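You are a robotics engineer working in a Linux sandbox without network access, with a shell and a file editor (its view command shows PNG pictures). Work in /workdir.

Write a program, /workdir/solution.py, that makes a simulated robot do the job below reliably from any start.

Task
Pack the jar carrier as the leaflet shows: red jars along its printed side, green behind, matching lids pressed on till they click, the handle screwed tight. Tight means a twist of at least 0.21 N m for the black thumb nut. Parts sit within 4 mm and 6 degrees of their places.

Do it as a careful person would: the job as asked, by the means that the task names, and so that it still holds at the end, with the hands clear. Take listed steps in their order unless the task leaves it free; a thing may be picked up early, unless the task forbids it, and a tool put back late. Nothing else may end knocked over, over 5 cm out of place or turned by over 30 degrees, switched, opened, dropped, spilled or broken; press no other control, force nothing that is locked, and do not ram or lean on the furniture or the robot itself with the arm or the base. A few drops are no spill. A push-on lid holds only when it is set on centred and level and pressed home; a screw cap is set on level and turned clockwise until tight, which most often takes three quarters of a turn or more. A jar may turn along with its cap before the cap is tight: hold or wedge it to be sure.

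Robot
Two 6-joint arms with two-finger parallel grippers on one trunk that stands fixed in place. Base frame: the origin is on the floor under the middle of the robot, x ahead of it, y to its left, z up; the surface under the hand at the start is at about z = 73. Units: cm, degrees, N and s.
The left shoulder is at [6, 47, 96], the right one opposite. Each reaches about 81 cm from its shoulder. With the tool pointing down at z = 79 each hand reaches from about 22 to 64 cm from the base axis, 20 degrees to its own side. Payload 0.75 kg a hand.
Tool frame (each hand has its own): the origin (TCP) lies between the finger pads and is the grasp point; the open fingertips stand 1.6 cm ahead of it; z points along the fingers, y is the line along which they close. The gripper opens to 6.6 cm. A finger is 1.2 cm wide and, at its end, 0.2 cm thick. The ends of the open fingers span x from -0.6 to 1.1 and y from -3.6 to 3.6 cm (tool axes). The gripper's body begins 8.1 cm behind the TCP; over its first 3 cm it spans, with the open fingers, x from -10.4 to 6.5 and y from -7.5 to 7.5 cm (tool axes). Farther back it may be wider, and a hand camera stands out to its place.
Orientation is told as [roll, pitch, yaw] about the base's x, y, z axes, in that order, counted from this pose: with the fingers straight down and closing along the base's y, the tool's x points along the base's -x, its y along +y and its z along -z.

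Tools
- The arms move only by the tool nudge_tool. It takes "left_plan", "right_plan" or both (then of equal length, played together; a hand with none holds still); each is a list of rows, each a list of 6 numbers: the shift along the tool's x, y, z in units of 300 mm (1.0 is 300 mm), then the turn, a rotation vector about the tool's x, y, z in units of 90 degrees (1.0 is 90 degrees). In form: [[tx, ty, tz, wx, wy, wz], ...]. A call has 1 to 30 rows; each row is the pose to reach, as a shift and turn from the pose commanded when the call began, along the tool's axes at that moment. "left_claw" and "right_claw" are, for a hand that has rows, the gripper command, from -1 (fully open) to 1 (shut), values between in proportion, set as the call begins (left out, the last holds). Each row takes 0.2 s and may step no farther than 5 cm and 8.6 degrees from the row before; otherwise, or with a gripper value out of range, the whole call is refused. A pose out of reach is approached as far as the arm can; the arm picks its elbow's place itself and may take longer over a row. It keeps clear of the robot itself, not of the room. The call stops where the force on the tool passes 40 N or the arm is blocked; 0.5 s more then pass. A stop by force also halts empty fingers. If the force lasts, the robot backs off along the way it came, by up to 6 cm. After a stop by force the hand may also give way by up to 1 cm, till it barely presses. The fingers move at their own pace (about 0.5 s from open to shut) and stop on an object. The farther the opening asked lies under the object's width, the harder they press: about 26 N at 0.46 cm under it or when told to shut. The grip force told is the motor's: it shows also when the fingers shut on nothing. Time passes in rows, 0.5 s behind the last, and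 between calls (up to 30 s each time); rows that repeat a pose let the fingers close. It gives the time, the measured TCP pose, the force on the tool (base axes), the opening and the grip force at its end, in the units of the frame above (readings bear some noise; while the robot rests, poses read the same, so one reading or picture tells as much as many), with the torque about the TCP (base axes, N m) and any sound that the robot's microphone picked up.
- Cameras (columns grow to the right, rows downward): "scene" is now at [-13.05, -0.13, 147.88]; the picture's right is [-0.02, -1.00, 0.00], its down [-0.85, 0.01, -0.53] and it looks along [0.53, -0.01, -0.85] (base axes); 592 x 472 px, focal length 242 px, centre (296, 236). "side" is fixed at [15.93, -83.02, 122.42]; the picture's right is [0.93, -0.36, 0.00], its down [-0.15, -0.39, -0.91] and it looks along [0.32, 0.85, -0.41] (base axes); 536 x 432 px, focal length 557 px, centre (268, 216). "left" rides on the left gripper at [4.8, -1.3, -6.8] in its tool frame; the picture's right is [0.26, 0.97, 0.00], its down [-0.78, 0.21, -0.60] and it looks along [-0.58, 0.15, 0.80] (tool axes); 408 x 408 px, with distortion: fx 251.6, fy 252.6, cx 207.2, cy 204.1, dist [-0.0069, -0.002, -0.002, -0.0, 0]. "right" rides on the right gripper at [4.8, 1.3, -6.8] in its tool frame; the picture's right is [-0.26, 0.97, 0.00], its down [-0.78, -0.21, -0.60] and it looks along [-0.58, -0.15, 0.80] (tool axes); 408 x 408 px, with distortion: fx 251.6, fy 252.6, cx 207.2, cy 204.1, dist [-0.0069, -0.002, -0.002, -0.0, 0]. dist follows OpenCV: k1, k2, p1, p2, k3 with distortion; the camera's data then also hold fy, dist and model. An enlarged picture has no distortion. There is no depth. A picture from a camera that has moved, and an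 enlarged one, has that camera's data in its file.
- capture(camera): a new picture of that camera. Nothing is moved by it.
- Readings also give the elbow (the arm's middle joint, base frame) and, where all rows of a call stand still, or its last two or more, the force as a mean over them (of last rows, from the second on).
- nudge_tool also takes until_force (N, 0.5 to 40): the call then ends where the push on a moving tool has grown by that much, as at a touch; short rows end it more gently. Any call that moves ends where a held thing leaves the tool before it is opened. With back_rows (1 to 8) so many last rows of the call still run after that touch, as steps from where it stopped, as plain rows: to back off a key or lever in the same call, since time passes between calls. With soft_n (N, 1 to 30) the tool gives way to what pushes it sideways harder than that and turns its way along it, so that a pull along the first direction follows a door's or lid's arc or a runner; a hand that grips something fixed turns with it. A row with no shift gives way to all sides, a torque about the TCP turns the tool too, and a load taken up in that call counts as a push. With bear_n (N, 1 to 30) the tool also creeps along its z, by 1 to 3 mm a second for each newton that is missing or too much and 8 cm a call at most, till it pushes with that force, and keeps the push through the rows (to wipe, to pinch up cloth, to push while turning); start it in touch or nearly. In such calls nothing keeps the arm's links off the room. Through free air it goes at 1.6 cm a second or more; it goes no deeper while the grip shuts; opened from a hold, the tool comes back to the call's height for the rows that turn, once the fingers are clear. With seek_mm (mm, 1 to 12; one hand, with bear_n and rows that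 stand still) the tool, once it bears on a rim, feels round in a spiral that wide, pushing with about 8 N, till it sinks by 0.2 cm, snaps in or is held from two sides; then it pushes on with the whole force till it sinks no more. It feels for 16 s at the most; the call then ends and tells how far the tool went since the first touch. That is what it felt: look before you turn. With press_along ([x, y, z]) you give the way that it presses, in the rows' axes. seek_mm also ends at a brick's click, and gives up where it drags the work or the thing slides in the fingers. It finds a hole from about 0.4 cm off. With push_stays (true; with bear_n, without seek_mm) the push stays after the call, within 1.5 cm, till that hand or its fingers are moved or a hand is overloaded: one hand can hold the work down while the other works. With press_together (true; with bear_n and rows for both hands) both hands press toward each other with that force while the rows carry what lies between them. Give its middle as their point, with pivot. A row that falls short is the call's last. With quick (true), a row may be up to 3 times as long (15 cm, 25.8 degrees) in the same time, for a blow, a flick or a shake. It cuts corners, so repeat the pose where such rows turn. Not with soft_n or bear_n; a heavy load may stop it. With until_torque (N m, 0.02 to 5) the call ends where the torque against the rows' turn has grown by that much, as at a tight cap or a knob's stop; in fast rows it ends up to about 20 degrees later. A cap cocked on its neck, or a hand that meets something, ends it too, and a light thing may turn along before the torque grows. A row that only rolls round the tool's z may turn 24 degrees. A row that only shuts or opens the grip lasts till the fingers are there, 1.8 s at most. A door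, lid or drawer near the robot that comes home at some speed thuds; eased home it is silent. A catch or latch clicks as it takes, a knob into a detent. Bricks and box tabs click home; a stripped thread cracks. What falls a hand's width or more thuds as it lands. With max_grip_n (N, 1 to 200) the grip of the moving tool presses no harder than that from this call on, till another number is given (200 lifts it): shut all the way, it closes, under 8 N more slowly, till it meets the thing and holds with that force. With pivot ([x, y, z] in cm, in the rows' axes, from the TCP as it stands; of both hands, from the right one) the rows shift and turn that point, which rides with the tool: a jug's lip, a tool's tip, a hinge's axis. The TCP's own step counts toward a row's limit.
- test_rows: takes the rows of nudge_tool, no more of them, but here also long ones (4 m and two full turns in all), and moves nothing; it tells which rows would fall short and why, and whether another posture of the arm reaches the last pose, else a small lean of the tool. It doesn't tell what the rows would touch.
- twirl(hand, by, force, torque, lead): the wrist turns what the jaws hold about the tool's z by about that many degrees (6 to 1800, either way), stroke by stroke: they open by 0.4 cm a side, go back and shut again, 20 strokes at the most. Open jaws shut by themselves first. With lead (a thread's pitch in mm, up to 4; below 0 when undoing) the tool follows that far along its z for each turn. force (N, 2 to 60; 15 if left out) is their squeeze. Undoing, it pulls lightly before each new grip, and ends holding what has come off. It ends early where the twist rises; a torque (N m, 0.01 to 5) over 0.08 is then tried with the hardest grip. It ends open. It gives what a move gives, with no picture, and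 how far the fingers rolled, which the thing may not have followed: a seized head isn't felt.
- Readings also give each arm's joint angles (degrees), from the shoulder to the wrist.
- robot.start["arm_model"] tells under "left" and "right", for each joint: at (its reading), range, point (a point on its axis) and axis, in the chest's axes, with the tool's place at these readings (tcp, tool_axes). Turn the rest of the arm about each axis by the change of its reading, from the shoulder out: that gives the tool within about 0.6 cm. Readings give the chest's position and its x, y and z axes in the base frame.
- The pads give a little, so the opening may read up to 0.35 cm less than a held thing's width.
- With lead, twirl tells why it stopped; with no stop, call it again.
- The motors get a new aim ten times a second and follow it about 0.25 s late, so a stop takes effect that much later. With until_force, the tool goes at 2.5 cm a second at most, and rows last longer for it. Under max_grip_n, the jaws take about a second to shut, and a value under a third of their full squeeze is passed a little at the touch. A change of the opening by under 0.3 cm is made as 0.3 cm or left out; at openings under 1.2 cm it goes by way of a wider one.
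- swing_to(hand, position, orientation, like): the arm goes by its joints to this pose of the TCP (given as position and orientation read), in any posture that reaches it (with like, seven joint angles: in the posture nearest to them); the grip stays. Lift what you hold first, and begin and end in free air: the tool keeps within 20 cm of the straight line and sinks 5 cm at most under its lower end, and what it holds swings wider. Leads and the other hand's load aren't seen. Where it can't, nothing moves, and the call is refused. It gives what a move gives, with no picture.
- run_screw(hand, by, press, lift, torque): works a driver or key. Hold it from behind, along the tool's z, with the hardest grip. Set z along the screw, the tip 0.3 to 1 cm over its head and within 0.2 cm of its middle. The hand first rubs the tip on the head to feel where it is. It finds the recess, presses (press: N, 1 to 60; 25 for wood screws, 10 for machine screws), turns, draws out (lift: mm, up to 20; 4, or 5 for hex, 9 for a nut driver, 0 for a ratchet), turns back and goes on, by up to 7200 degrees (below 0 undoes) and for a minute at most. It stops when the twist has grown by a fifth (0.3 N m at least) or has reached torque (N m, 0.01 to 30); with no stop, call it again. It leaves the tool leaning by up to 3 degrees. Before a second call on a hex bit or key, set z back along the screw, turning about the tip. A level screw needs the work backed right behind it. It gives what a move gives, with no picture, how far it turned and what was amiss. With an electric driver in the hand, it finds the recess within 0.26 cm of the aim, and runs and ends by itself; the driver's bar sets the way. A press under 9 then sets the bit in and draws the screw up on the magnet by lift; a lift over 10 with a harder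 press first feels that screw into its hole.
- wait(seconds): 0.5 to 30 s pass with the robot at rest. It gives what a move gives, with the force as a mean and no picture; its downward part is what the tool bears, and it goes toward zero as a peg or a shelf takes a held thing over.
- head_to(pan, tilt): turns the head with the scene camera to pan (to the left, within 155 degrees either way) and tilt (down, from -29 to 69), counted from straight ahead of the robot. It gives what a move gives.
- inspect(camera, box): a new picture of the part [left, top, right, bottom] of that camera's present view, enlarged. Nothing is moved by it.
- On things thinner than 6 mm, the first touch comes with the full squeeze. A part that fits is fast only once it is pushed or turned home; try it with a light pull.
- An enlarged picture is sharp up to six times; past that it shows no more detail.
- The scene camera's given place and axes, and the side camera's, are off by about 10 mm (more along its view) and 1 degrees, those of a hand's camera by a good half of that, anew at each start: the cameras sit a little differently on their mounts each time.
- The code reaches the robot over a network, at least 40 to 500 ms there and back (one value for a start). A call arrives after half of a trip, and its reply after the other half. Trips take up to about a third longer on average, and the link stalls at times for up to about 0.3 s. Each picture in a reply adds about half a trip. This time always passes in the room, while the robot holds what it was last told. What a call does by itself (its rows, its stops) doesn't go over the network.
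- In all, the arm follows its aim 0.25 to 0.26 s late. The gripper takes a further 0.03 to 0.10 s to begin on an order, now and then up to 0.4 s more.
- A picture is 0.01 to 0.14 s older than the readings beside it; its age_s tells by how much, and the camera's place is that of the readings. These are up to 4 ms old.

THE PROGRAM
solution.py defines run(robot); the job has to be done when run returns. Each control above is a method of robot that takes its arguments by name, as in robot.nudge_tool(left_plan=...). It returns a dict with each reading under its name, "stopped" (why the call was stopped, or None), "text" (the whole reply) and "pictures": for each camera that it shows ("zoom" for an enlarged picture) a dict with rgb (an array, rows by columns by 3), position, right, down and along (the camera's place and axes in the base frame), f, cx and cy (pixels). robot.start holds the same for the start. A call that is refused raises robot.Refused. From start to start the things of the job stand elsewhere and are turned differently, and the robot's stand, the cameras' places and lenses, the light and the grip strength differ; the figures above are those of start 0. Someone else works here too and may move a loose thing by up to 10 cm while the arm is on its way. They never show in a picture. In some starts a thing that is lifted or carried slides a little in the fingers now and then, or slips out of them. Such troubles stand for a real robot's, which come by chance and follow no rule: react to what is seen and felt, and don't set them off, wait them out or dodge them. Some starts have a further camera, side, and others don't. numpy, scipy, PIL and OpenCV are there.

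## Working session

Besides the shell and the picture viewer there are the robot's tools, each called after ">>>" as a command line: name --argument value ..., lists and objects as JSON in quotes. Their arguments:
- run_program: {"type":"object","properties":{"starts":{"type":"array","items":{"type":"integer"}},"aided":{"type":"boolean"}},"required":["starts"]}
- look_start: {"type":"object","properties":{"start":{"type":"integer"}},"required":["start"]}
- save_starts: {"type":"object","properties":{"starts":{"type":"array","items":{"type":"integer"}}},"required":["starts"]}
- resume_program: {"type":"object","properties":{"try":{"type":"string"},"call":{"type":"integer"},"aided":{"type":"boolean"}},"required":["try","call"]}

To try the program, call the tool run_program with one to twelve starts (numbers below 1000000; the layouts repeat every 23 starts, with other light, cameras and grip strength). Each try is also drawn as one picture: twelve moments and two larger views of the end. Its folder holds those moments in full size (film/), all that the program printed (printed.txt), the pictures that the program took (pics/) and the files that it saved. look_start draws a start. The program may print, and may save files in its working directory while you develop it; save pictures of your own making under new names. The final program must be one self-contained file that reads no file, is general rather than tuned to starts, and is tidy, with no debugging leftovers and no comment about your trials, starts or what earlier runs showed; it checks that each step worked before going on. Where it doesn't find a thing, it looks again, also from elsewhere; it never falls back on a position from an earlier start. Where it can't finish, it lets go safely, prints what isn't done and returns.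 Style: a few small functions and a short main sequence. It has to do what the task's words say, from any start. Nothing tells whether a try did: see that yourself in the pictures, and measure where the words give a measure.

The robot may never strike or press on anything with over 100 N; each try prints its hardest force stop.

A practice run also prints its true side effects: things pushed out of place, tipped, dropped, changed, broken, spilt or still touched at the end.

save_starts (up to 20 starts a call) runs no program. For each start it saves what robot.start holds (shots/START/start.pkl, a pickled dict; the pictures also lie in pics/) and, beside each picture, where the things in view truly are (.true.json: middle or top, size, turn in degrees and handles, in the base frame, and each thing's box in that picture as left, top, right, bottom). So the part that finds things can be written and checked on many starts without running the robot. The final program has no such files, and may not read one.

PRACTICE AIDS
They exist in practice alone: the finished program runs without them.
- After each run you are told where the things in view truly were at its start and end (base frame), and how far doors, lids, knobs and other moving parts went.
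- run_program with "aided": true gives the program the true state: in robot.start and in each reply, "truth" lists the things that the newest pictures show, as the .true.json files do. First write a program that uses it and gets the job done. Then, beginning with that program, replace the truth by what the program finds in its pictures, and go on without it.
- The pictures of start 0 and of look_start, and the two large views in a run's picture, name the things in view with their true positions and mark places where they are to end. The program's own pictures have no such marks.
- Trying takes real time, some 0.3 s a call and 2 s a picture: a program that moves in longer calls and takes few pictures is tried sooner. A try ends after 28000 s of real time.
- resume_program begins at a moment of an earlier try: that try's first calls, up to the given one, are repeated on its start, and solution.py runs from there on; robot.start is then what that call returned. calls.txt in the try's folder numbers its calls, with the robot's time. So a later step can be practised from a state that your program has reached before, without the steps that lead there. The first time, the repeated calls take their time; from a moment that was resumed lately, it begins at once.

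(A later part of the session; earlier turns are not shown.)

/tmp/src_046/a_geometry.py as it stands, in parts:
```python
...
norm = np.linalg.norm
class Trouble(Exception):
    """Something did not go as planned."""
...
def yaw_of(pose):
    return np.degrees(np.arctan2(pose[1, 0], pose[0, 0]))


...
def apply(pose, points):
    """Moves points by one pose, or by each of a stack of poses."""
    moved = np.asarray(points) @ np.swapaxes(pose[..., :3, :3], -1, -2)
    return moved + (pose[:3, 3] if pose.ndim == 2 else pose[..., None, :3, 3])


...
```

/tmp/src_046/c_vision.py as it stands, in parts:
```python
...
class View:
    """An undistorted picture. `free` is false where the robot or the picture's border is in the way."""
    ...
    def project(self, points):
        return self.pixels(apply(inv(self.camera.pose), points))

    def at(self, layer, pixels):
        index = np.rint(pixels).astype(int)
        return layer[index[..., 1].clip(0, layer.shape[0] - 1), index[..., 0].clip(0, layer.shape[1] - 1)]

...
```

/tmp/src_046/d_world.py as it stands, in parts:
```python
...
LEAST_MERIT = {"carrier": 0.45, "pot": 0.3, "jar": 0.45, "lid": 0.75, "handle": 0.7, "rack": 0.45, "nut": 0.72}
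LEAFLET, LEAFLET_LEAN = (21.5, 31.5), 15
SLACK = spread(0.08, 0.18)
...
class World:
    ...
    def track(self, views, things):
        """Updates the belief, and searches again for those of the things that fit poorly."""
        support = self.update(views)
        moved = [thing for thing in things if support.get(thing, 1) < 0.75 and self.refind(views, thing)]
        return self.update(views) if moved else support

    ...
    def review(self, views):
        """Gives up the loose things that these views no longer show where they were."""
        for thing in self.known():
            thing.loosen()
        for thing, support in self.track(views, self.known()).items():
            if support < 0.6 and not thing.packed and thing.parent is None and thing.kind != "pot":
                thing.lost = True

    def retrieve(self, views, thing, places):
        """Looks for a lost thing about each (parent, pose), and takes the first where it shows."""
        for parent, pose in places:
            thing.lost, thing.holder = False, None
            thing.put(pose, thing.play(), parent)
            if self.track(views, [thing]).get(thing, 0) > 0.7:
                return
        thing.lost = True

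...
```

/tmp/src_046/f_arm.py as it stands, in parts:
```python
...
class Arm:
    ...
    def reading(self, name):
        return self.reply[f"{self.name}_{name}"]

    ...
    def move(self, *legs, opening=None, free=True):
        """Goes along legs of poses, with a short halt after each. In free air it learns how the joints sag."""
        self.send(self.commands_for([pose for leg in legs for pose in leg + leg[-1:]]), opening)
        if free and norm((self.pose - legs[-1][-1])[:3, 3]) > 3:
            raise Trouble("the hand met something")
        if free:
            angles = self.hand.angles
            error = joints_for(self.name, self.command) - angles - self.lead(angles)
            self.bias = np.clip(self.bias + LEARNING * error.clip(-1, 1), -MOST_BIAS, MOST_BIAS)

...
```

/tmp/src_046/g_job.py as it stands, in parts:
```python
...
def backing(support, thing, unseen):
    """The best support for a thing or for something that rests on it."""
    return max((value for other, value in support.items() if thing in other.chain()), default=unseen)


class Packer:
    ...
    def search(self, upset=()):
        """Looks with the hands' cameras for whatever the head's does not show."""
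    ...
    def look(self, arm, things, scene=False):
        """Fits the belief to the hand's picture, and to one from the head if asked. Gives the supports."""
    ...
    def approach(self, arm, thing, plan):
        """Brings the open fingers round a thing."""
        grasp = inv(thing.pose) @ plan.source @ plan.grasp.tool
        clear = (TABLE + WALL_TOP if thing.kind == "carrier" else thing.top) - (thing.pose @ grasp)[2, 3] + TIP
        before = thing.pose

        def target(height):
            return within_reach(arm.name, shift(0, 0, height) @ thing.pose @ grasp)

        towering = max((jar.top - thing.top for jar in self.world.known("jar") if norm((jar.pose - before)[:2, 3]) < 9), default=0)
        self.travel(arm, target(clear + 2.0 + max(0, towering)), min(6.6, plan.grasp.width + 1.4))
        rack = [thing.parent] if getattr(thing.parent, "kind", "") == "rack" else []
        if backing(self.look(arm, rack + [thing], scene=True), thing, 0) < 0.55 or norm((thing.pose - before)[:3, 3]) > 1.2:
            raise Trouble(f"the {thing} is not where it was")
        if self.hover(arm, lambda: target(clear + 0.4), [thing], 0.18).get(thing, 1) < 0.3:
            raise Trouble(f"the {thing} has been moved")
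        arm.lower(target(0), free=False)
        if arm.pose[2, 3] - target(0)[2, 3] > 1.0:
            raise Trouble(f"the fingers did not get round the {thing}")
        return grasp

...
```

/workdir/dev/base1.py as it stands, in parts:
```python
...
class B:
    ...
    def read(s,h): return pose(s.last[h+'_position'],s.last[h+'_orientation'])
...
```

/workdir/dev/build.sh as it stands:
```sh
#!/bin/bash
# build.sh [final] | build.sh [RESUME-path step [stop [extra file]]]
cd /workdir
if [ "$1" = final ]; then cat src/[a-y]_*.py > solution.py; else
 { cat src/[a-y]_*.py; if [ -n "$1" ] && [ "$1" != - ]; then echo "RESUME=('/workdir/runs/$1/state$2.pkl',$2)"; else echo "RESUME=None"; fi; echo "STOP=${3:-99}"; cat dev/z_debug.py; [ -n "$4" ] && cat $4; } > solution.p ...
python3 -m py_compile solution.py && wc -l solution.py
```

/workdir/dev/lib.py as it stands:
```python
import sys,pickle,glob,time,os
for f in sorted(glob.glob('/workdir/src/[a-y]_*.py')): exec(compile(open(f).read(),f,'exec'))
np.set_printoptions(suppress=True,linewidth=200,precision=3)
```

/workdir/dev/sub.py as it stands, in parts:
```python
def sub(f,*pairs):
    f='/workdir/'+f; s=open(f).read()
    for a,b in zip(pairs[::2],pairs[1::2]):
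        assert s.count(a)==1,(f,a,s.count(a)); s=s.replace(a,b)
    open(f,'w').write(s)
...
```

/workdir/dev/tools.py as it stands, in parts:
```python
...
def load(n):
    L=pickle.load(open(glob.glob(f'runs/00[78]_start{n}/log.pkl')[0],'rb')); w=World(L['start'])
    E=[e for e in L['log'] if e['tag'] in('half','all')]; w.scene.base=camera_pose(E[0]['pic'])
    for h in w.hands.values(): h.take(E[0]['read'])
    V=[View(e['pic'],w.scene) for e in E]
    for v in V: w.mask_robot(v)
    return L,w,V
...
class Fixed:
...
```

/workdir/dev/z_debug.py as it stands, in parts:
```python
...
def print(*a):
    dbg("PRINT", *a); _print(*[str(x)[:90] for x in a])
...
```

```bash
cd /workdir && python3 - <<'E'
import re,glob
rows=[]
for d in sorted(glob.glob('runs/03[16]_start*')+glob.glob('runs/046_start*')):
    L=open(d+'/log.txt').read().splitlines()
    for i,l in enumerate(L):
        m=re.search(r'PICK (.*?divider) (left|right) at',l)
        if not m: continue
        looks=[k for k in L[i+1:i+7] if 'look#' in k][:2]
        g=lambda k,n:(lambda v:float(v.group(1)) if v else None)(re.search(n+r' (-?[\d.]+) d',k))
        nxt=[k for k in L[i+1:i+30] if 'PRINT' in k or 'grip' in k][:1]
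        if g(looks[0],'rack') is not None: rows.append((g(looks[0],'rack'),g(looks[1],'rack'),g(looks[0],'divider'),d[5:],m.group(1)[:5],'ok' if 'grip' in nxt[0] else nxt[0][-45:]))
rows.sort(key=lambda r:r[0]); print(len(rows))
for r in rows[:22]: print(r)
E
sed -n '/^class Thing/,/^class View/p' src/c_vision.py; cat dev/t_snap.py | head -30
```

```text
116
(0.25, 0.75, 0.95, '046_start114', 'long ', 'g again: the long divider is not where it was')
(0.36, 0.34, 0.95, '036_start94', 'short', 'ok')
(0.41, 0.42, 0.99, '031_start82', 'short', 'ok')
(0.41, 0.64, 0.98, '046_start112', 'short', 'ok')
(0.42, 0.45, 0.99, '046_start117', 'short', 'ok')
(0.43, 0.21, 0.93, '031_start60', 'short', 'ok')
(0.43, 0.49, 0.94, '031_start80', 'short', 'ok')
(0.43, 0.23, 0.98, '036_start102', 'short', 'ok')
(0.44, 0.41, 0.99, '031_start47', 'short', 'ok')
(0.45, 0.29, 0.89, '036_start101', 'short', 'ok')
(0.46, 0.53, 0.99, '036_start98', 'short', 'ok')
(0.48, -1.0, 0.95, '036_start22', 'long ', 'g again: the long divider is not where it was')
(0.48, 0.8, 0.93, '046_start120', 'short', 'ok')
(0.49, 0.83, 0.99, '046_start118', 'short', 'ok')
(0.56, 0.39, 0.98, '046_start116', 'short', 'ok')
(0.62, 0.47, 0.97, '031_start74', 'short', ' again: the short divider is not where it was')
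(0.64, 0.41, 0.99, '031_start50', 'short', 'ok')
(0.64, 0.75, 0.93, '031_start60', 'short', 'ok')
(0.64, 0.78, 0.86, '036_start102', 'short', 'ok')
(0.64, 0.66, 0.9, '036_start94', 'short', 'ok')
(0.64, -1.0, 0.91, '046_start120', 'long ', 'ok')
(0.65, 0.78, 1.0, '031_start50', 'short', 'ok')
class Thing(Node):
    """A part of the job. `holder` is the hand that holds it, if one does, `packed` tells that it was put in,
    and `twist` is the greatest twist that it bore."""

    def __init__(self, belief, kind):
        super().__init__(belief, None, np.eye(4), np.zeros((6, 6)))
        self.kind, self.shape = kind, SHAPES[kind]
        self.redness, self.twist, self.lost, self.packed, self.holder = 0.0, 0.0, False, False, None

    @property
    def colour(self):
        return "" if self.kind not in ("jar", "lid") else "red" if self.redness > 0 else "green"

    @property
    def missing(self):
        return self.lost or isinstance(self.parent, Thing) and self.parent.missing

    def __repr__(self):
        return f"{self.colour} {self.kind}".strip()

    @property
    def top(self):
        return apply(self.pose, self.shape.corners)[:, 2].max()

    @property
    def rest(self):
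        """Its pose in a level frame under it."""
        return self.shape.on_side if lying(self.pose) else self.shape.on_head if toppled(self.pose) else np.eye(4)

    @property
    def body(self):
        """What moves when this thing is pushed: a lid that is on takes its jar along."""
        return self.parent if getattr(self.parent, "kind", "") == "jar" else self

    def play(self):
        """How the thing may shift unseen, in the fingers or on what it stands on."""
        if self.holder:
            carry = adjoint(inv(self.local))
            return carry @ (NUT_IN_HAND if self.kind == "nut" else IN_HAND) @ carry.T
        if self.packed and "divider" in self.kind:
            return self.shape.sliding(self.pose, 0.08, 2.0 if self.kind == "short divider" else 0.3)
        return self.shape.sliding(self.pose, 0.25, 1.2) * (4 if lying(self.pose) else 1)

    def slid_to(self, pose, cm, degrees):
        self.put(pose, self.shape.sliding(pose, cm, degrees))

    def loosen(self):
        self.body.fade(1.0, self.play() / 9)

    def hold(self, hand, local):
        self.holder, self.base = hand, local
        self.attach(hand.tool, local, np.zeros((6, 6)))
        self.fade(0.0, self.play() / 4)

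    def set_down(self, parent, level):
        """Takes the thing to be standing where it is let go, at that height."""
        pose, self.holder = standing(*self.pose[:2, 3], yaw_of(self.pose @ inv(self.rest)), level) @ self.rest, None
        self.put(pose, self.play() + spread((0, 0, 0.04), (0.3, 0.3, 0)) * bool(parent), parent)
        if self.body is not self:
            parent.put(pose @ shift(0, 0, -LID_SEAT), self.play(), parent.parent)
            self.attach(parent, shift(0, 0, LID_SEAT), spread(0.03, (0.3, 0.3, 0)))


# ---------------------------------------------------------------- pictures

def ramp(value, low, high):
    return np.clip((value - low) / (high - low), 0, 1)


def thinned(rows, count):
    return rows[np.linspace(0, len(rows) - 1, min(count, len(rows))).astype(int)]


def camera_pose(picture):
    axes = np.array([picture["right"], picture["down"], picture["along"]]).T
    return frame(picture["position"], Rotation.from_matrix(axes).as_matrix())


class View:
exec(open('dev/tools.py').read())
import sys,time
def snap(run,tag):
    class U(pickle.Unpickler):
        def persistent_load(s, i): return globals()[i[1]] if i[0] == "cls" else SHAPES[i[1]]
    return U(open(f'runs/{run}/snap_{tag}.pkl','rb')).load()
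def halo(w,view,shape,s,pose):
    hulls, unexplained = [apply(pose, solid.corners) for solid in shape.solids], ~w.explained(view)
    h = view.cover(hulls, 1.0) & ~view.cover(hulls, 0.3) & view.free & unexplained; b=view.cover(hulls,0)&view.free
    return round(float(w.paints(view)["table"][h].mean()),2),round(float(w.paints(view)[shape.paint][b].mean()),2)
if __name__=='__main__':
  ims=[]
  for run,tag in [('037_start0','on_side'),('037_start0','on_head'),('037_start9','on_side'),('037_start9','on_head'),('037_start9','end'),('037_start12','on_side'),('037_start12','end')]:
    st=snap(run,tag); w,halves=st['world'],st['halves']
    odd=[t for t in w.known() if t.kind=='nut' or t.kind=='lid' and toppled(t.pose)]; true=[(t.kind,t.pose) for t in odd]
    print(run,tag,[(k,p[:2,3].round(1).tolist(),round(tilt_of(p))) for k,p in true])
    for k,p in true:
        v=halves[0] if p[1,3]>0 else halves[1]; c=v.project(p[:3,3][None])[0].astype(int); im=np.pad(v.rgb,((40,40),(40,40),(0,0)))[c[1]:c[1]+80,c[0]:c[0]+80]
        im=cv2.resize(im,None,fx=2,fy=2,interpolation=cv2.INTER_CUBIC); cv2.putText(im,f'{tilt_of(p):.0f}',(2,14),0,.5,(255,0,0),1); ims.append(im)
    for t in odd: t.lost=True
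    old=w.merit; log=[]
    def merit(*f): m=old(*f); log.append((round(float(m),2),round(float(f[2]),2),tuple(f[3][:2,3].round(1).tolist()),round(tilt_of(f[3])),halo(w,*f))); return m
    w.merit=merit
    for kind in w.lacking():
        log.clear(); t0=time.time(); w.discover(halves,kind,COUNTS[kind],LEAST_MERIT[kind],True)
        print('   ',kind,f'{time.time()-t0:.1f}s found',[(t.pose[:2,3].round(1).tolist(),round(tilt_of(t.pose))) for t in odd if t.kind==kind and not t.lost],'\n       ',*sorted(set(log),reverse=True)[:5])
  ims+=[ims[0]*0]*(-len(ims)%7); cv2.imwrite('/tmp/m.png',np.vstack([np.hstack(ims[i:i+7]) for i in range(0,len(ims),7)])[...,::-1])
```

```bash
cd /workdir && python3 - <<'E'
import re,glob
rows=[]
for d in sorted(glob.glob('runs/03[16]_start*')+glob.glob('runs/046_start*')):
    L=open(d+'/log.txt').read().splitlines()
    for i,l in enumerate(L):
        m=re.search(r' move .* err \[(.*?)\].* F \[(.*?)\]',l)
        if m:
            e=[float(x) for x in m.group(1).split()]; F=[float(x) for x in m.group(2).split(',')]
            head=[k for k in L[:i] if re.search(r'\d [A-Z_]{4,}',k) and 'TEXT' not in k][-1] if F[2]>10 else ''
            rows.append((F[2],e[2],d[5:],l.split()[0],head[12:40]))
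rows.sort(reverse=True); print(len(rows))
for r in rows[:24]: print(r)
E
```

```text
9197
(25.5, 1.34, '046_start122', '453', 'PICK handle left at [52.79 3')
(22.2, 0.94, '036_start21', '91', 'SEAT rack [ 3.5 -0.   0.6]')
(19.9, 1.21, '046_start122', '472', 'PICK handle left at [52.19 3')
(15.6, 0.3, '046_start122', '22', 'BRING [ 36. -34.  73.]')
(15.5, 0.31, '036_start22', '20', 'BRING [ 35. -36.  73.]')
(15.3, 0.48, '031_start49', '653', 'BRING [35.74 19.04 73.  ]')
(14.4, 0.82, '031_start49', '778', 'FIT_NUT carrier [ -0.   -10.')
(14.3, 0.38, '046_start112', '20', 'BRING [ 37. -31.  73.]')
(14.2, 0.96, '031_start62', '88', 'SEAT rack [3.5 0.  0.6]')
(14.0, 0.96, '031_start82', '623', 'PULL [44.  5. 73.]')
(13.8, 0.84, '031_start49', '775', 'FIT_NUT carrier [ -0.   -10.')
(12.9, 0.84, '031_start47', '564', 'FIT_NUT carrier [-0.   10.55')
(11.4, 0.49, '036_start102', '606', 'FIT_NUT carrier [  0.   -10.')
(11.1, 0.5, '031_start49', '618', 'FIT_NUT carrier [-0.   10.55')
(11.1, 0.49, '036_start21', '576', 'FIT_LID red jar [0.   0.   5')
(11.0, 0.5, '031_start49', '630', 'FIT_NUT carrier [ 0.   10.55')
(10.1, 0.53, '036_start21', '584', 'FIT_LID red jar [-0.   -0.  ')
(10.1, 0.47, '031_start49', '645', 'FIT_NUT carrier [-0.   10.55')
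(9.8, 1.01, '036_start98', '322', '')
(9.7, 0.25, '031_start58', '595', '')
(9.6, 0.79, '046_start120', '173', '')
(9.6, 0.01, '031_start82', '627', '')
(9.3, 0.09, '031_start58', '419', '')
(9.0, 0.09, '046_start115', '406', '')
```

```bash
cd /workdir && python3 - <<'E'
exec(open('dev/sub.py').read())
sub('src/d_world.py','''LEAFLET, LEAFLET_LEAN =''','''LEAST_SUPPORT = {"handle": 0.78}  # its long edges also fit where it has only been slid along them
LEAFLET, LEAFLET_LEAN =''',
'''            if support < 0.6 and not thing.packed and thing.parent is None and thing.kind != "pot":
''','''            if support < LEAST_SUPPORT.get(thing.kind, 0.6) and not (thing.packed or thing.parent or thing.kind == "pot"):
''','''            if self.track(views, [thing]).get(thing, 0) > 0.7:
''','''            if self.track(views, [thing]).get(thing, 0) > LEAST_SUPPORT.get(thing.kind, 0.7):
''')
sub('src/g_job.py','''        if backing(self.look(arm, rack + [thing], scene=True), thing, 0) < 0.55 or norm((thing.pose - before)[:3, 3]) > 1.2:
''','''        support = backing(self.look(arm, rack + [thing], scene=True), thing, 0)
        if support < LEAST_SUPPORT.get(thing.kind, 0.55) or norm((thing.pose - before)[:3, 3]) > 1.2:
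''')
sub('src/f_arm.py','''        if free and norm((self.pose - legs[-1][-1])[:3, 3]) > 3:
            raise Trouble("the hand met something")
''','''        short = (self.pose - legs[-1][-1])[:3, 3]
        if free and (norm(short) > 3 or short[2] > 0.8 and self.reading("contact_force")[2] > 16):
            raise Trouble("the hand met something")
''')
E
sed -n 1,60p src/a_geometry.py; cat src/b_shapes.py
```

```text
"""Packs the jar carrier as its leaflet shows. Lengths are in cm, angles in degrees."""
import contextlib
import functools
import itertools
from collections import namedtuple

import cv2
import numpy as np
from scipy.spatial import ConvexHull
from scipy.spatial.transform import Rotation

TABLE = 73.0
SIDE = {"left": 1, "right": -1}
OTHER = {"left": "right", "right": "left"}
inv = np.linalg.inv
norm = np.linalg.norm


class Trouble(Exception):
    """Something did not go as planned."""


# ---------------------------------------------------------------- frames

def frame(position=(0, 0, 0), rotation=np.eye(3)):
    pose = np.eye(4)
    pose[:3, 3], pose[:3, :3] = position, rotation
    return pose


def shift(x=0.0, y=0.0, z=0.0):
    return frame((x, y, z))


def turn(axis, angle):
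    i, j = {"x": (1, 2), "y": (2, 0), "z": (0, 1)}[axis]
    c, s = np.cos(np.radians(angle)), np.sin(np.radians(angle))
    pose = np.eye(4)
    pose[[i, i, j, j], [i, j, i, j]] = c, -s, s, c
    return pose


def standing(x, y, yaw=0.0, z=TABLE):
    return shift(x, y, z) @ turn("z", yaw)


def yaw_of(pose):
    return np.degrees(np.arctan2(pose[1, 0], pose[0, 0]))


def tilt_of(pose):
    return np.degrees(np.arccos(np.clip(pose[2, 2], -1, 1)))


def toppled(pose):
    return tilt_of(pose) > 50


def lying(pose):
    return 50 < tilt_of(pose) < 130

# ---------------------------------------------------------------- shapes

def ring(radius, z, count, x=0.0, y=0.0):
    """Points round a level circle, each with its tangent."""
    angle = np.arange(count) * 2 * np.pi / count
    c, s = np.cos(angle), np.sin(angle)
    return np.c_[x + radius * c, y + radius * s, z + 0 * c, -s, c, 0 * c]


def line(start, end, step=0.5):
    """Points along a straight edge, each with its tangent."""
    start, along = np.array(start, float), np.subtract(end, start)
    count = max(2, int(norm(along) / step))
    share = (np.arange(count)[:, None] + 0.5) / count
    return np.c_[start + share * along, np.tile(along / norm(along), (count, 1))]


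class Solid:
    """A convex solid. A round one keeps its axis and radius as `tube`."""

    def __init__(self, corners, edges=None, tube=None):
        self.corners, self.edges, self.tube = np.array(corners, float), edges, tube
        self.planes = np.unique(ConvexHull(self.corners).equations.round(5), axis=0)
        self.low, self.high = self.corners.min(0), self.corners.max(0)

    def gaps(self, points):
        """How far the points are from this solid and from the room under it."""
        radius = self.tube[1] if self.tube else 0.0
        aside = np.maximum(self.low + radius - points, points - self.high + radius)[:, :2].clip(0)
        return np.hypot((norm(aside, axis=1) - radius).clip(0), (points[:, 2] - self.high[2]).clip(0))

    def distances(self, points):
        """How far the points are outside the solid, at the least."""
        return (points @ self.planes[:, :3].T + self.planes[:, 3]).max(-1)

    def hides(self, eye, points):
        height = points @ self.planes[:, :3].T + self.planes[:, 3] + 0.02
        rate = (eye - points) @ self.planes[:, :3].T
        cut = -height / np.where(np.abs(rate) < 1e-9, 1e-9, rate)
        return np.where(rate < -1e-9, cut, 0).max(1).clip(0) < np.where(rate >= -1e-9, cut, 1).min(1).clip(None, 1)


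def block(x, y, z):
    corners = np.array(list(itertools.product(x, y, z)), float)
    pairs = [(i, i | bit) for i in range(8) for bit in (1, 2, 4) if not i & bit]
    return Solid(corners, np.vstack([line(corners[i], corners[j]) for i, j in pairs]))


def rod(radius, z, y=0.0, rims=None):
    corners = np.vstack([ring(radius, level, 16, y=y)[:, :3] for level in z])
    edges = [ring(radius, level, int(12 + 12 * radius), y=y) for level in (z if rims is None else rims)]
    return Solid(corners, np.vstack([np.zeros((0, 6))] + edges), (y, radius, *z))


def skin(corners, step):
    """Points about a step apart all over the convex hull of these corners."""
    points = []
    for triangle in corners[ConvexHull(corners).simplices]:
        count = int(2 * norm(triangle - np.roll(triangle, 1, 0), axis=1).max() / step) + 1
        shares = [(i, j, count - i - j) for i in range(count + 1) for j in range(count + 1 - i)]
        points.append(np.array(shares) @ triangle / count)
    points = np.vstack([corners] + points)
    return points[np.unique(np.floor(points / step), axis=0, return_index=True)[1]]


class Shape:
    """Solids, the edges that they show, and spots on top where their paint is tested."""

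    def __init__(self, solids, paint, spots, marks=()):
        self.solids, self.paint, self.spots = solids, paint, np.array(spots, float)[:, :3]
        self.corners = np.vstack([solid.corners for solid in solids])
        self.height = self.corners[:, 2].max()
        self.round = all(solid.tube for solid in solids)
        edges = [s.edges if s.tube else s.edges[self.creased(s.edges)] for s in solids]
        self.edges = np.vstack(edges + list(marks))
        self.skin = np.vstack([self.corners] + [skin(solid.corners, 0.8) for solid in solids])
        self.radius = norm(self.corners[:, :2], axis=1).max()
        self.on_side = shift(0, 0, self.corners[:, 0].max()) @ turn("y", 90)
        self.on_head = shift(0, 0, self.height) @ turn("y", 180)

    def swivels(self, pose):
        """Whether a turn about the vertical would show."""
        return not self.round or lying(pose)

    def sliding(self, pose, cm, degrees):
        """The covariance, in its own axes, of a slide on what it stands on. A round thing that lies may rock, too."""
        axes, rocks = adjoint(inv(frame(rotation=pose[:3, :3]))), self.round and lying(pose)
        rise, tilt = (0.15, min(degrees, 4)) if rocks else (0.01, 0.02)
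        return axes @ spread((cm, cm, rise), (tilt, tilt, degrees * self.swivels(pose))) @ axes.T

    def rims(self):
        """The edges of blocks that lie on the whole's convex hull, each with the normals of its two faces,
        ordered so that the edge's normal in a picture points outward when the first one faces the camera."""
        hull, rims = ConvexHull(self.corners).equations, []
        for solid in (solid for solid in self.solids if not solid.tube):
            for edge in solid.edges[self.creased(solid.edges)]:
                if (hull[:, :3] @ edge[:3] + hull[:, 3]).max() > -0.01:
                    first, second = solid.planes[np.abs(solid.planes @ np.r_[edge[:3], 1]) < 1e-3, :3]
                    rims.append(np.r_[edge[:3], np.cross(first, second), first, second])
        return np.array(rims)

    def creased(self, edges):
        """False where two blocks meet flush."""
        probes = np.array(list(itertools.product((-0.03, 0.03), repeat=3)))
        filled = sum(np.any([s.distances(edges[:, :3] + probe) < 0 for s in self.solids], 0) for probe in probes)
        return filled % 4 != 0

    def outline(self, eye):
        """The edges, with the flanks of round parts as they lie when seen from `eye`."""
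        edges = [self.edges]
        for y, radius, low, high in (solid.tube for solid in self.solids if solid.tube):
            toward = np.arctan2(eye[1] - y, eye[0])
            half = np.arccos(radius / max(np.hypot(eye[0], eye[1] - y), radius))
            for angle in (toward - half, toward + half) if half > 0.2 else ():
                u, v = radius * np.cos(angle), y + radius * np.sin(angle)
                edges.append(line((u, v, low), (u, v, high), 0.35))
        return np.vstack(edges)


FLOOR, WALL_TOP, POST_TOP, STUD_TOP, STUD_Y, STUD_RADIUS = 0.8, 4.5, 11.8, 15.0, 10.55, 0.38
STUD_AXES = np.array([(0, y, z) for y in (-STUD_Y, STUD_Y) for z in np.arange(STUD_TOP - STUD_RADIUS, WALL_TOP, -0.8)])
CELL_X, CELL_Y, DIVIDER_HEIGHT, JAR_TOP, LID_SEAT, HANDLE_TOP = 3.3, 6.6, 3.6, 6.8, 5.75, POST_TOP + 1.6


def carrier_shape():
    solids = [block((-7.15, 7.15), (-11.45, 11.45), (0, FLOOR))]
    for s in (-1, 1):
        solids += [block((6.35 * s, 7.15 * s), (-11.45, 11.45), (FLOOR, WALL_TOP)),
                   block((-6.35, 6.35), (9.65 * s, 11.45 * s), (FLOOR, WALL_TOP)),
                   block((-1.1, 1.1), (9.86 * s, 11.45 * s), (WALL_TOP, POST_TOP)),
                   rod(STUD_RADIUS, (POST_TOP, STUD_TOP), y=STUD_Y * s, rims=())]
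    return Shape(solids, "wood", [(x, y, 2) for x in (-6, 0, 6) for y in (-10.5, -5, 0, 5, 10.5)])


def divider_shape(half, notches, notch_z):
    marks = [line((x, y + side, notch_z[0]), (x, y + side, notch_z[1]), 0.3)
             for x in (-0.25, 0.25) for y in notches for side in (-0.3, 0.3)]
    spots = [(0, y, z) for y in np.linspace(1 - half, half - 1, 6) for z in (2.2, 3.2)]
    return Shape([block((-0.25, 0.25), (-half, half), (0, DIVIDER_HEIGHT))], "wood", spots, marks)


RACK_SLOTS = (-3.5, 0.0, 3.5)
SHAPES = {
    "carrier": carrier_shape(),
    "long divider": divider_shape(9.55, (-CELL_X, CELL_X), (1.8, 3.0)),
    "short divider": divider_shape(6.25, (0,), (0.6, 1.8)),
    "rack": Shape([block((-4.75, 4.75), (-5, 5), (0, 1.4))], "wood",
                  [(x, y, 1.4) for x in (-4, -1.7, 1.7, 4) for y in (-4, 0, 4)]),
    "handle": Shape([block((-1.1, 1.1), (-12, 12), (0, 1.6))], "wood", line((0, -12, 1.3), (0, 12, 1.3), 2),
                    [ring(0.47, 1.6, 14, y=y) for y in (-STUD_Y, STUD_Y)]),
    "jar": Shape([rod(2.5, (0.25, 5.55), rims=(0.25, 1.48, 5.06)), rod(2.21, (5.55, 6.6), rims=()),
                  rod(2.03, (6.6, JAR_TOP), rims=(JAR_TOP,))], "pale", ring(1.4, JAR_TOP, 8)),
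    "lid": Shape([rod(2.6, (0, 1.4))], "bright", ring(1.8, 1.4, 8)),
    "nut": Shape([rod(1.47, (0.6, 1.8)), rod(0.9, (0, 0.6), rims=(0,))], "black", ring(0.9, 1.8, 8),
                 [ring(0.36, 1.8, 10)]),
    "pot": Shape([rod(5.5, (0, 9.4))], "green", [(-5, y, z) for y in (-2, 0, 2) for z in (1, 4, 7)]),
}
RACKED = [(kind, shift(x, 0, 0.6)) for kind, x in zip(("short divider", "short divider", "long divider"), RACK_SLOTS)]
LABEL = np.vstack([ring(2.5, z, 20)[:, :3] for z in (1.8, 2.5, 3.3, 4.7)])
HOLLOW = ring(2.25, 0.3, 40)


def filled_rack(dividers):
    """The rack as one shape with the (kind, place) pairs that stand in it."""
    blocks = [block(*(np.sort(apply(place, SHAPES[kind].corners), 0)[[0, -1]].T)) for kind, place in dividers]
    spots = [apply(place, SHAPES[kind].spots[1::2]) for kind, place in dividers] or [SHAPES["rack"].spots]
    return Shape(SHAPES["rack"].solids + blocks, "wood", np.vstack(spots))


TIP, PAD_X = 1.6, 0.15
FINGER = np.array([(0.634, 0, TIP), (0.634, 0.217, TIP), (-0.333, 0.217, TIP), (-0.333, 0, TIP),
                   (2.45, 0.544, -4), (1.768, 2.638, -4), (-1.768, 2.638, -4), (-2.319, 0.544, -4)])


def finger_corners(width, side):
    return (FINGER + (0, width / 2, 0)) * (1, side, 1)


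def box_corners(x, y, z):
    return np.array(list(itertools.product(x, y, z)), float)


def gripper_hulls(hand, width):
    """The corners of the gripper's convex parts in the tool's frame, the two fingers first."""
    camera_y = -1.3 * SIDE[hand]
    return [finger_corners(width, -1), finger_corners(width, 1),
            box_corners((-2.6, 2.8), (-width / 2 - 2.7, -width / 2 - 0.5), (-8.1, -4)),
            box_corners((-2.6, 2.8), (width / 2 + 0.5, width / 2 + 2.7), (-8.1, -4)),
            box_corners((-2.3, 2.3), (-7.6, 7.6), (-11.5, -8.1)),
            box_corners((-3.8, 3.8), (-4, 4), (-11.5, -8.1)),
            box_corners((3.8, 6.6), (camera_y - 1.1, camera_y + 1.1), (-9.4, -6.6)),
            box_corners((-10.5, -2.5), (-2.4, 2.4), (-14, -8.5)),
            box_corners((-3.3, 3.3), (-3.3, 3.3), (-23, -11.5))]


LINK_HULL = box_corners((-4, 33), (-3.7, 3.7), (-3.7, 5))
```

```bash
cd /workdir && sed -n '1,/^class Thing/p' src/c_vision.py; sed -n '/^class View/,/^class Sight/p' src/c_vision.py; sed -n '/^def twists_from/,$p' src/c_vision.py
```

```text
# ---------------------------------------------------------------- what is believed about poses

class Belief:
    """One Gaussian over the small pose errors of all cameras, joints and things."""

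    def __init__(self):
        self.mean, self.cov = np.zeros(0), np.zeros((0, 0))

    def new_slot(self):
        self.mean, self.cov = np.pad(self.mean, (0, 6)), np.pad(self.cov, (0, 6))
        return slice(len(self.mean) - 6, len(self.mean))


class Node:
    """A frame that lies at `base` in its parent's frame, give or take an error that is estimated."""

    def __init__(self, belief, parent, base, doubt):
        self.belief, self.slot = belief, belief.new_slot()
        self.attach(parent, base, doubt)

    def attach(self, parent, base, doubt):
        self.parent, self.base = parent, base
        self.fade(0.0, doubt)

    def put(self, pose, doubt, parent=None):
        self.attach(parent, pose if parent is None else inv(parent.pose) @ pose, doubt)

    def fade(self, keep, doubt):
        """Keeps only that share of what is known of the error, and adds fresh doubt."""
        self.belief.mean[self.slot] *= keep
        self.belief.cov[self.slot] *= keep
        self.belief.cov[:, self.slot] *= keep
        self.belief.cov[self.slot, self.slot] += doubt

    @property
    def local(self):
        return self.base @ twist(self.belief.mean[self.slot])

    @property
    def pose(self):
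        return self.local if self.parent is None else self.parent.pose @ self.local

    def chain(self):
        return [self] if self.parent is None else self.parent.chain() + [self]

    def jacobian(self):
        matrix, pose = np.zeros((6, len(self.belief.mean))), np.eye(4)
        for node in self.chain():
            pose = pose @ node.local
            matrix[:, node.slot] = adjoint(pose)
        return matrix

    def relative_jacobian(self, other):
        """How the errors move this node against the other one, in this node's axes."""
        return adjoint(inv(self.pose)) @ (self.jacobian() - other.jacobian())


IN_HAND = spread((0.25, 0.06, 0.25), (0.8, 4, 0.8))
NUT_IN_HAND = spread((0.25, 0.06, 0.25), (0.5, 1, 0.5))


class Thing(Node):
class View:
    """An undistorted picture. `free` is false where the robot or the picture's border is in the way."""

    def __init__(self, picture, camera):
        self.camera, self.f, self.rgb = camera, picture["f"], picture["rgb"]
        self.centre = np.array([picture["cx"], picture["cy"]]) - 0.5
        if "dist" in picture:
            lens, ideal = (np.array([[self.f, 0, self.centre[0]], [0, fy, self.centre[1]], [0, 0, 1]])
                           for fy in (picture["fy"], self.f))
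            maps = cv2.initUndistortRectifyMap(lens, np.array(picture["dist"]), None, ideal,
                                               self.rgb.shape[1::-1], cv2.CV_32FC1)
            self.rgb = cv2.remap(self.rgb, *maps, cv2.INTER_CUBIC, borderMode=cv2.BORDER_REPLICATE)
        self.image = np.log(cv2.GaussianBlur(self.rgb.astype(np.float32), (0, 0), 0.6) + 25)
        self.free = np.pad(np.ones(np.subtract(self.rgb.shape[:2], 8), bool), 4)
        self.ridges, self.paints = None, None

    def pixels(self, seen):
        """Projects points that are given in the camera's frame."""
        return self.f * seen[..., :2] / np.maximum(seen[..., 2:], 0.01) + self.centre

    def project(self, points):
        return self.pixels(apply(inv(self.camera.pose), points))

    def at(self, layer, pixels):
        index = np.rint(pixels).astype(int)
        return layer[index[..., 1].clip(0, layer.shape[0] - 1), index[..., 0].clip(0, layer.shape[1] - 1)]

    def cover(self, hulls, margin):
        """A mask of the convex hulls of these sets of corners, widened by so many cm."""
        mask = np.zeros(self.free.shape, np.uint8)
        for seen in (apply(inv(self.camera.pose), corners) for corners in hulls):
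            if seen[:, 2].min() > 1:
                outline = cv2.convexHull(self.pixels(seen).astype(np.int32))
                cv2.fillConvexPoly(mask, outline, 1)
                cv2.polylines(mask, [outline], True, 1, int(2 * margin * self.f / seen[:, 2].max()) + 1)
        return mask > 0

    def trace(self, relative, edges):
        """Edge points in the camera's frame, and the edges' normals in the picture."""
        seen = apply(relative, edges[:, :3])
        along = edges[:, 3:6] @ np.swapaxes(relative[..., :3, :3], -1, -2)
        tangent = along[..., :2] * seen[..., 2:] - seen[..., :2] * along[..., 2:]
        return seen, tangent[..., ::-1] * (-1, 1) / (norm(tangent, axis=-1, keepdims=True) + 1e-9)

    def nearest_edges(self, pixels, normals, window):
        """How far along each normal the picture shows an edge, and how clearly (0 to 1)."""
        across, along = np.arange(-window - 1.5, window + 1.51, 0.5), np.linspace(-2.5, 2.5, 5)
        strip = (pixels[:, None, None] + normals[:, None, None] * across[:, None, None]
                 + (normals[:, ::-1] * (1, -1))[:, None, None] * along[:, None]).astype(np.float32)
        profile = cv2.remap(self.image, strip.reshape(len(pixels), -1, 2), None, cv2.INTER_LINEAR,
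                            borderMode=cv2.BORDER_REPLICATE).reshape(len(pixels), len(across), 5, 3).mean(2)
        slope = norm(profile[:, 2:] - profile[:, :-2], axis=2)
        before, here, after, across = slope[:, :-2], slope[:, 1:-1], slope[:, 2:], across[2:-2]
        peak = (here >= before) & (here > after) & (here > 0.025)
        merit = peak * np.minimum(here, 0.25) * np.exp(-0.85 * (across / window) ** 2)
        best = np.arange(len(pixels)), merit.argmax(1)
        fraction = (before - after)[best] / np.minimum((before - 2 * here + after)[best], -1e-6)
        return across[best[1]] + 0.25 * fraction.clip(-1, 1), peak[best] * np.minimum(here[best] / 0.08, 1)

    def edge_scores(self, relatives, edges, count=120):
        """How well the edges meet the picture's, for each of many poses in the camera's frame."""
        if self.ridges is None:
            dx, dy = (cv2.Sobel(self.image, cv2.CV_32F, *order) / 8 for order in ((1, 0), (0, 1)))
            total = np.sqrt((dx ** 2 + dy ** 2).sum(2)) + 1e-4
            slopes = (norm(dx * np.cos(a) + dy * np.sin(a), axis=2) for a in np.arange(12) * np.pi / 12)
            layers = ((np.tanh(slope / 0.1) * (slope / total) ** 8).astype(np.float32) for slope in slopes)
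            self.ridges = np.dstack([(cv2.GaussianBlur(layer, (0, 0), 2) - cv2.GaussianBlur(layer, (0, 0), 6))
                                     * self.free for layer in layers])
        edges, scores = thinned(edges, count), []
        for chunk in np.array_split(relatives, len(relatives) // 1500 + 1):
            seen, normals = self.trace(chunk, edges)
            index = np.rint(self.pixels(seen)).astype(int).clip(0, np.subtract(self.free.shape[::-1], 1))
            slant = np.rint(np.arctan2(normals[..., 1], normals[..., 0]) * 12 / np.pi).astype(int) % 12
            scores.append(self.ridges[index[..., 1], index[..., 0], slant].mean(1))
        return np.concatenate(scores)

    def learn_paints(self, bare):
        """Grades every pixel by its colour against the table's, which shows at the pixels `bare`."""
        light = np.log(cv2.GaussianBlur(self.rgb.astype(np.float32), (0, 0), 0.8) + 6)
        red, green, blue = np.moveaxis(light - np.median(self.at(light, bare), axis=0), 2, 0)
        warmth, tint = red - blue, red - green - 0.6 * (green - blue)
        paints = {"red": ramp(red - green, 0.3, 0.5), "warmth": warmth.clip(-0.45, 0.6),
                  "green": ramp(green - red, 0.35, 0.55) * ramp(green - blue, -0.3, -0.15)}
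        grey = ramp(-warmth, 0.05, 0.18) * (1 - paints["green"])
        paints.update(bright=paints["red"] + paints["green"], pale=grey * ramp(green, -0.15, 0.15),
                      black=grey * ramp(-green, -0.1, 0.15))
        paints["table"] = (ramp(-np.abs(tint), -0.16, -0.11) * ramp(-np.abs(warmth), -0.6, -0.5)
                           * (1 - ramp(-warmth, 0.1, 0.2) * ramp(green, 0.2, 0.35)))
        self.paints = paints

    def warm_rims(self, relatives, edges, gap):
        """For each pose, the share of the outline that is warmer in hue inside than outside."""
        warmth, scores = cv2.GaussianBlur(self.paints["warmth"], (0, 0), gap / 2), []
        for chunk in np.array_split(relatives, len(relatives) // 2000 + 1):
            seen, normals = self.trace(chunk, edges)
            facing = [(edges[:, k:k + 3] @ np.swapaxes(chunk[:, :3, :3], 1, 2) * seen).sum(2) < 0 for k in (6, 9)]
            outward = facing[0].astype(int) - facing[1]
            pixels, step = self.pixels(seen), gap * normals * outward[..., None]
            rise = ramp(self.at(warmth, pixels - step) - self.at(warmth, pixels + step), 0.02, 0.09)
            scores.append((rise * self.at(self.free, pixels)).sum(1) / np.abs(outward).sum(1).clip(1))
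        return np.concatenate(scores)


class Sight:
def twists_from(vectors):
    poses = np.tile(np.eye(4), (len(vectors), 1, 1))
    poses[:, :3, 3], poses[:, :3, :3] = vectors[:, :3], Rotation.from_rotvec(vectors[:, 3:]).as_matrix()
    return poses


def twists(*axes):
    """The poses for all combinations of values along and about the six axes (cm, degrees)."""
    grid = np.stack(np.meshgrid(*axes, indexing="ij"), -1).reshape(-1, 6)
    return twists_from(np.c_[grid[:, :3], np.radians(grid[:, 3:])])
```

```bash
cd /workdir && export OMP_NUM_THREADS=1 OPENBLAS_NUM_THREADS=1; dev/build.sh - 0 99; cat > dev/t_print.py <<'E'
exec(open('dev/tools.py').read())
import re
ims=[]
def ink(v,pose,pts):
    shades=v.at(v.image,v.project(apply(pose,pts))).mean(1)
    return np.mean(shades<np.percentile(shades,80)-0.3), np.percentile(shades,80)-np.percentile(shades,15)
FRONT=np.array([(-7.15,y,z) for y in np.arange(-8,8,0.2) for z in np.arange(1.6,3.7,0.2)])
INNER=np.array([(6.35,y,z) for y in np.r_[np.arange(-8.5,-4.5,0.2),np.arange(-2,2,0.2),np.arange(4.5,8.5,0.2)] for z in np.arange(2.6,4.3,0.2)])
for d in sorted(glob.glob('runs/03[16]_start*')+glob.glob('runs/046_start*')):
    L=open(d+'/log.txt').read().splitlines(); i=[k for k,l in enumerate(L) if ' INSPECT' in l]
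    if not i: continue
    n=int(re.search(r'look#(\d+)',[l for l in L[:i[0]] if 'look#' in l][-1]).group(1))
    o=pickle.load(open(f'{d}/o{n:03d}_scene.pkl','rb'))
    pics=sorted(glob.glob(f'{d}/pics/*.png'),key=lambda f:int(os.path.basename(f).split('_')[0])); pics=[p for p in pics if not os.path.basename(p).startswith('000_')]
    p=pics[o['pic']]; pic=json.load(open(p[:-3]+'json')); pic['rgb']=cv2.imread(p)[...,::-1].copy(); v=View(pic,Fixed(o['cam']))
    C=[t[1] for t in o['things'] if t[0]=='carrier'][0]
    print(d[5:],np.round(ink(v,C,FRONT),2),'plain',np.round(ink(v,C,INNER),2),'yaw',round(yaw_of(C)))
    im=v.rgb.copy()
    for q in v.project(apply(C,np.vstack([FRONT[::37],INNER[::23]]))).astype(int): cv2.circle(im,tuple(q),1,(0,255,255),-1)
    ims.append(cv2.resize(im,(400,300)))
cv2.imwrite('/tmp/m.png',np.vstack([np.hstack(ims[i:i+3]) for i in (0,15)])[...,::-1])
E
python3 dev/t_print.py
```

```text
2485 solution.py
031_start46 [0.49 0.68] plain [0.  0.2] yaw -2
031_start47 [0.47 0.58] plain [0.01 0.2 ] yaw 1
031_start49 [0.47 0.61] plain [0.02 0.22] yaw -1
031_start50 [0.49 0.63] plain [0.   0.17] yaw 5
031_start58 [0.47 0.56] plain [0.  0.2] yaw 4
031_start60 [0.47 0.62] plain [0.01 0.21] yaw -2
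031_start62 [0.51 0.64] plain [0.   0.17] yaw 8
031_start74 [0.47 0.66] plain [0.   0.18] yaw 3
031_start80 [0.5  0.66] plain [0.   0.17] yaw 3
031_start82 [0.48 0.77] plain [0.05 0.23] yaw 1
031_start84 [0.5  0.61] plain [0.04 0.23] yaw 1
036_start100 [0.48 0.58] plain [0.06 0.25] yaw -4
036_start101 [0.46 0.54] plain [0.   0.18] yaw 0
036_start102 [0.46 0.57] plain [0.03 0.22] yaw -3
036_start109 [0.5  0.73] plain [0.01 0.21] yaw 3
036_start110 [0.48 0.57] plain [0.   0.19] yaw 4
036_start111 [0.5  0.63] plain [0.   0.18] yaw 3
036_start20 [0.49 0.6 ] plain [0.01 0.21] yaw 2
036_start21 [0.45 0.68] plain [0.01 0.2 ] yaw -3
036_start22 [0.51 0.59] plain [0.01 0.19] yaw 3
036_start94 [0.47 0.55] plain [0.01 0.21] yaw -4
036_start98 [0.5  0.63] plain [0.08 0.22] yaw -4
036_start99 [0.46 0.56] plain [0.   0.21] yaw 1
046_start112 [0.51 0.61] plain [0.  0.2] yaw 1
046_start113 [0.47 0.62] plain [0.03 0.21] yaw -1
046_start114 [0.51 0.68] plain [0.01 0.2 ] yaw 3
046_start115 [0.49 0.65] plain [0.03 0.2 ] yaw -1
046_start116 [0.51 0.61] plain [0.43 0.43] yaw 4
046_start117 [0.49 0.61] plain [0.02 0.22] yaw -3
046_start118 [0.5  0.57] plain [0.01 0.21] yaw 0
046_start119 [0.47 0.6 ] plain [0.01 0.2 ] yaw 5
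046_start120 [0.48 0.61] plain [0.   0.19] yaw 1
046_start121 [0.48 0.56] plain [0.03 0.23] yaw -8
046_start122 [0.48 0.69] plain [0.02 0.19] yaw 1
046_start123 [0.47 0.56] plain [0.02 0.22] yaw -3
```

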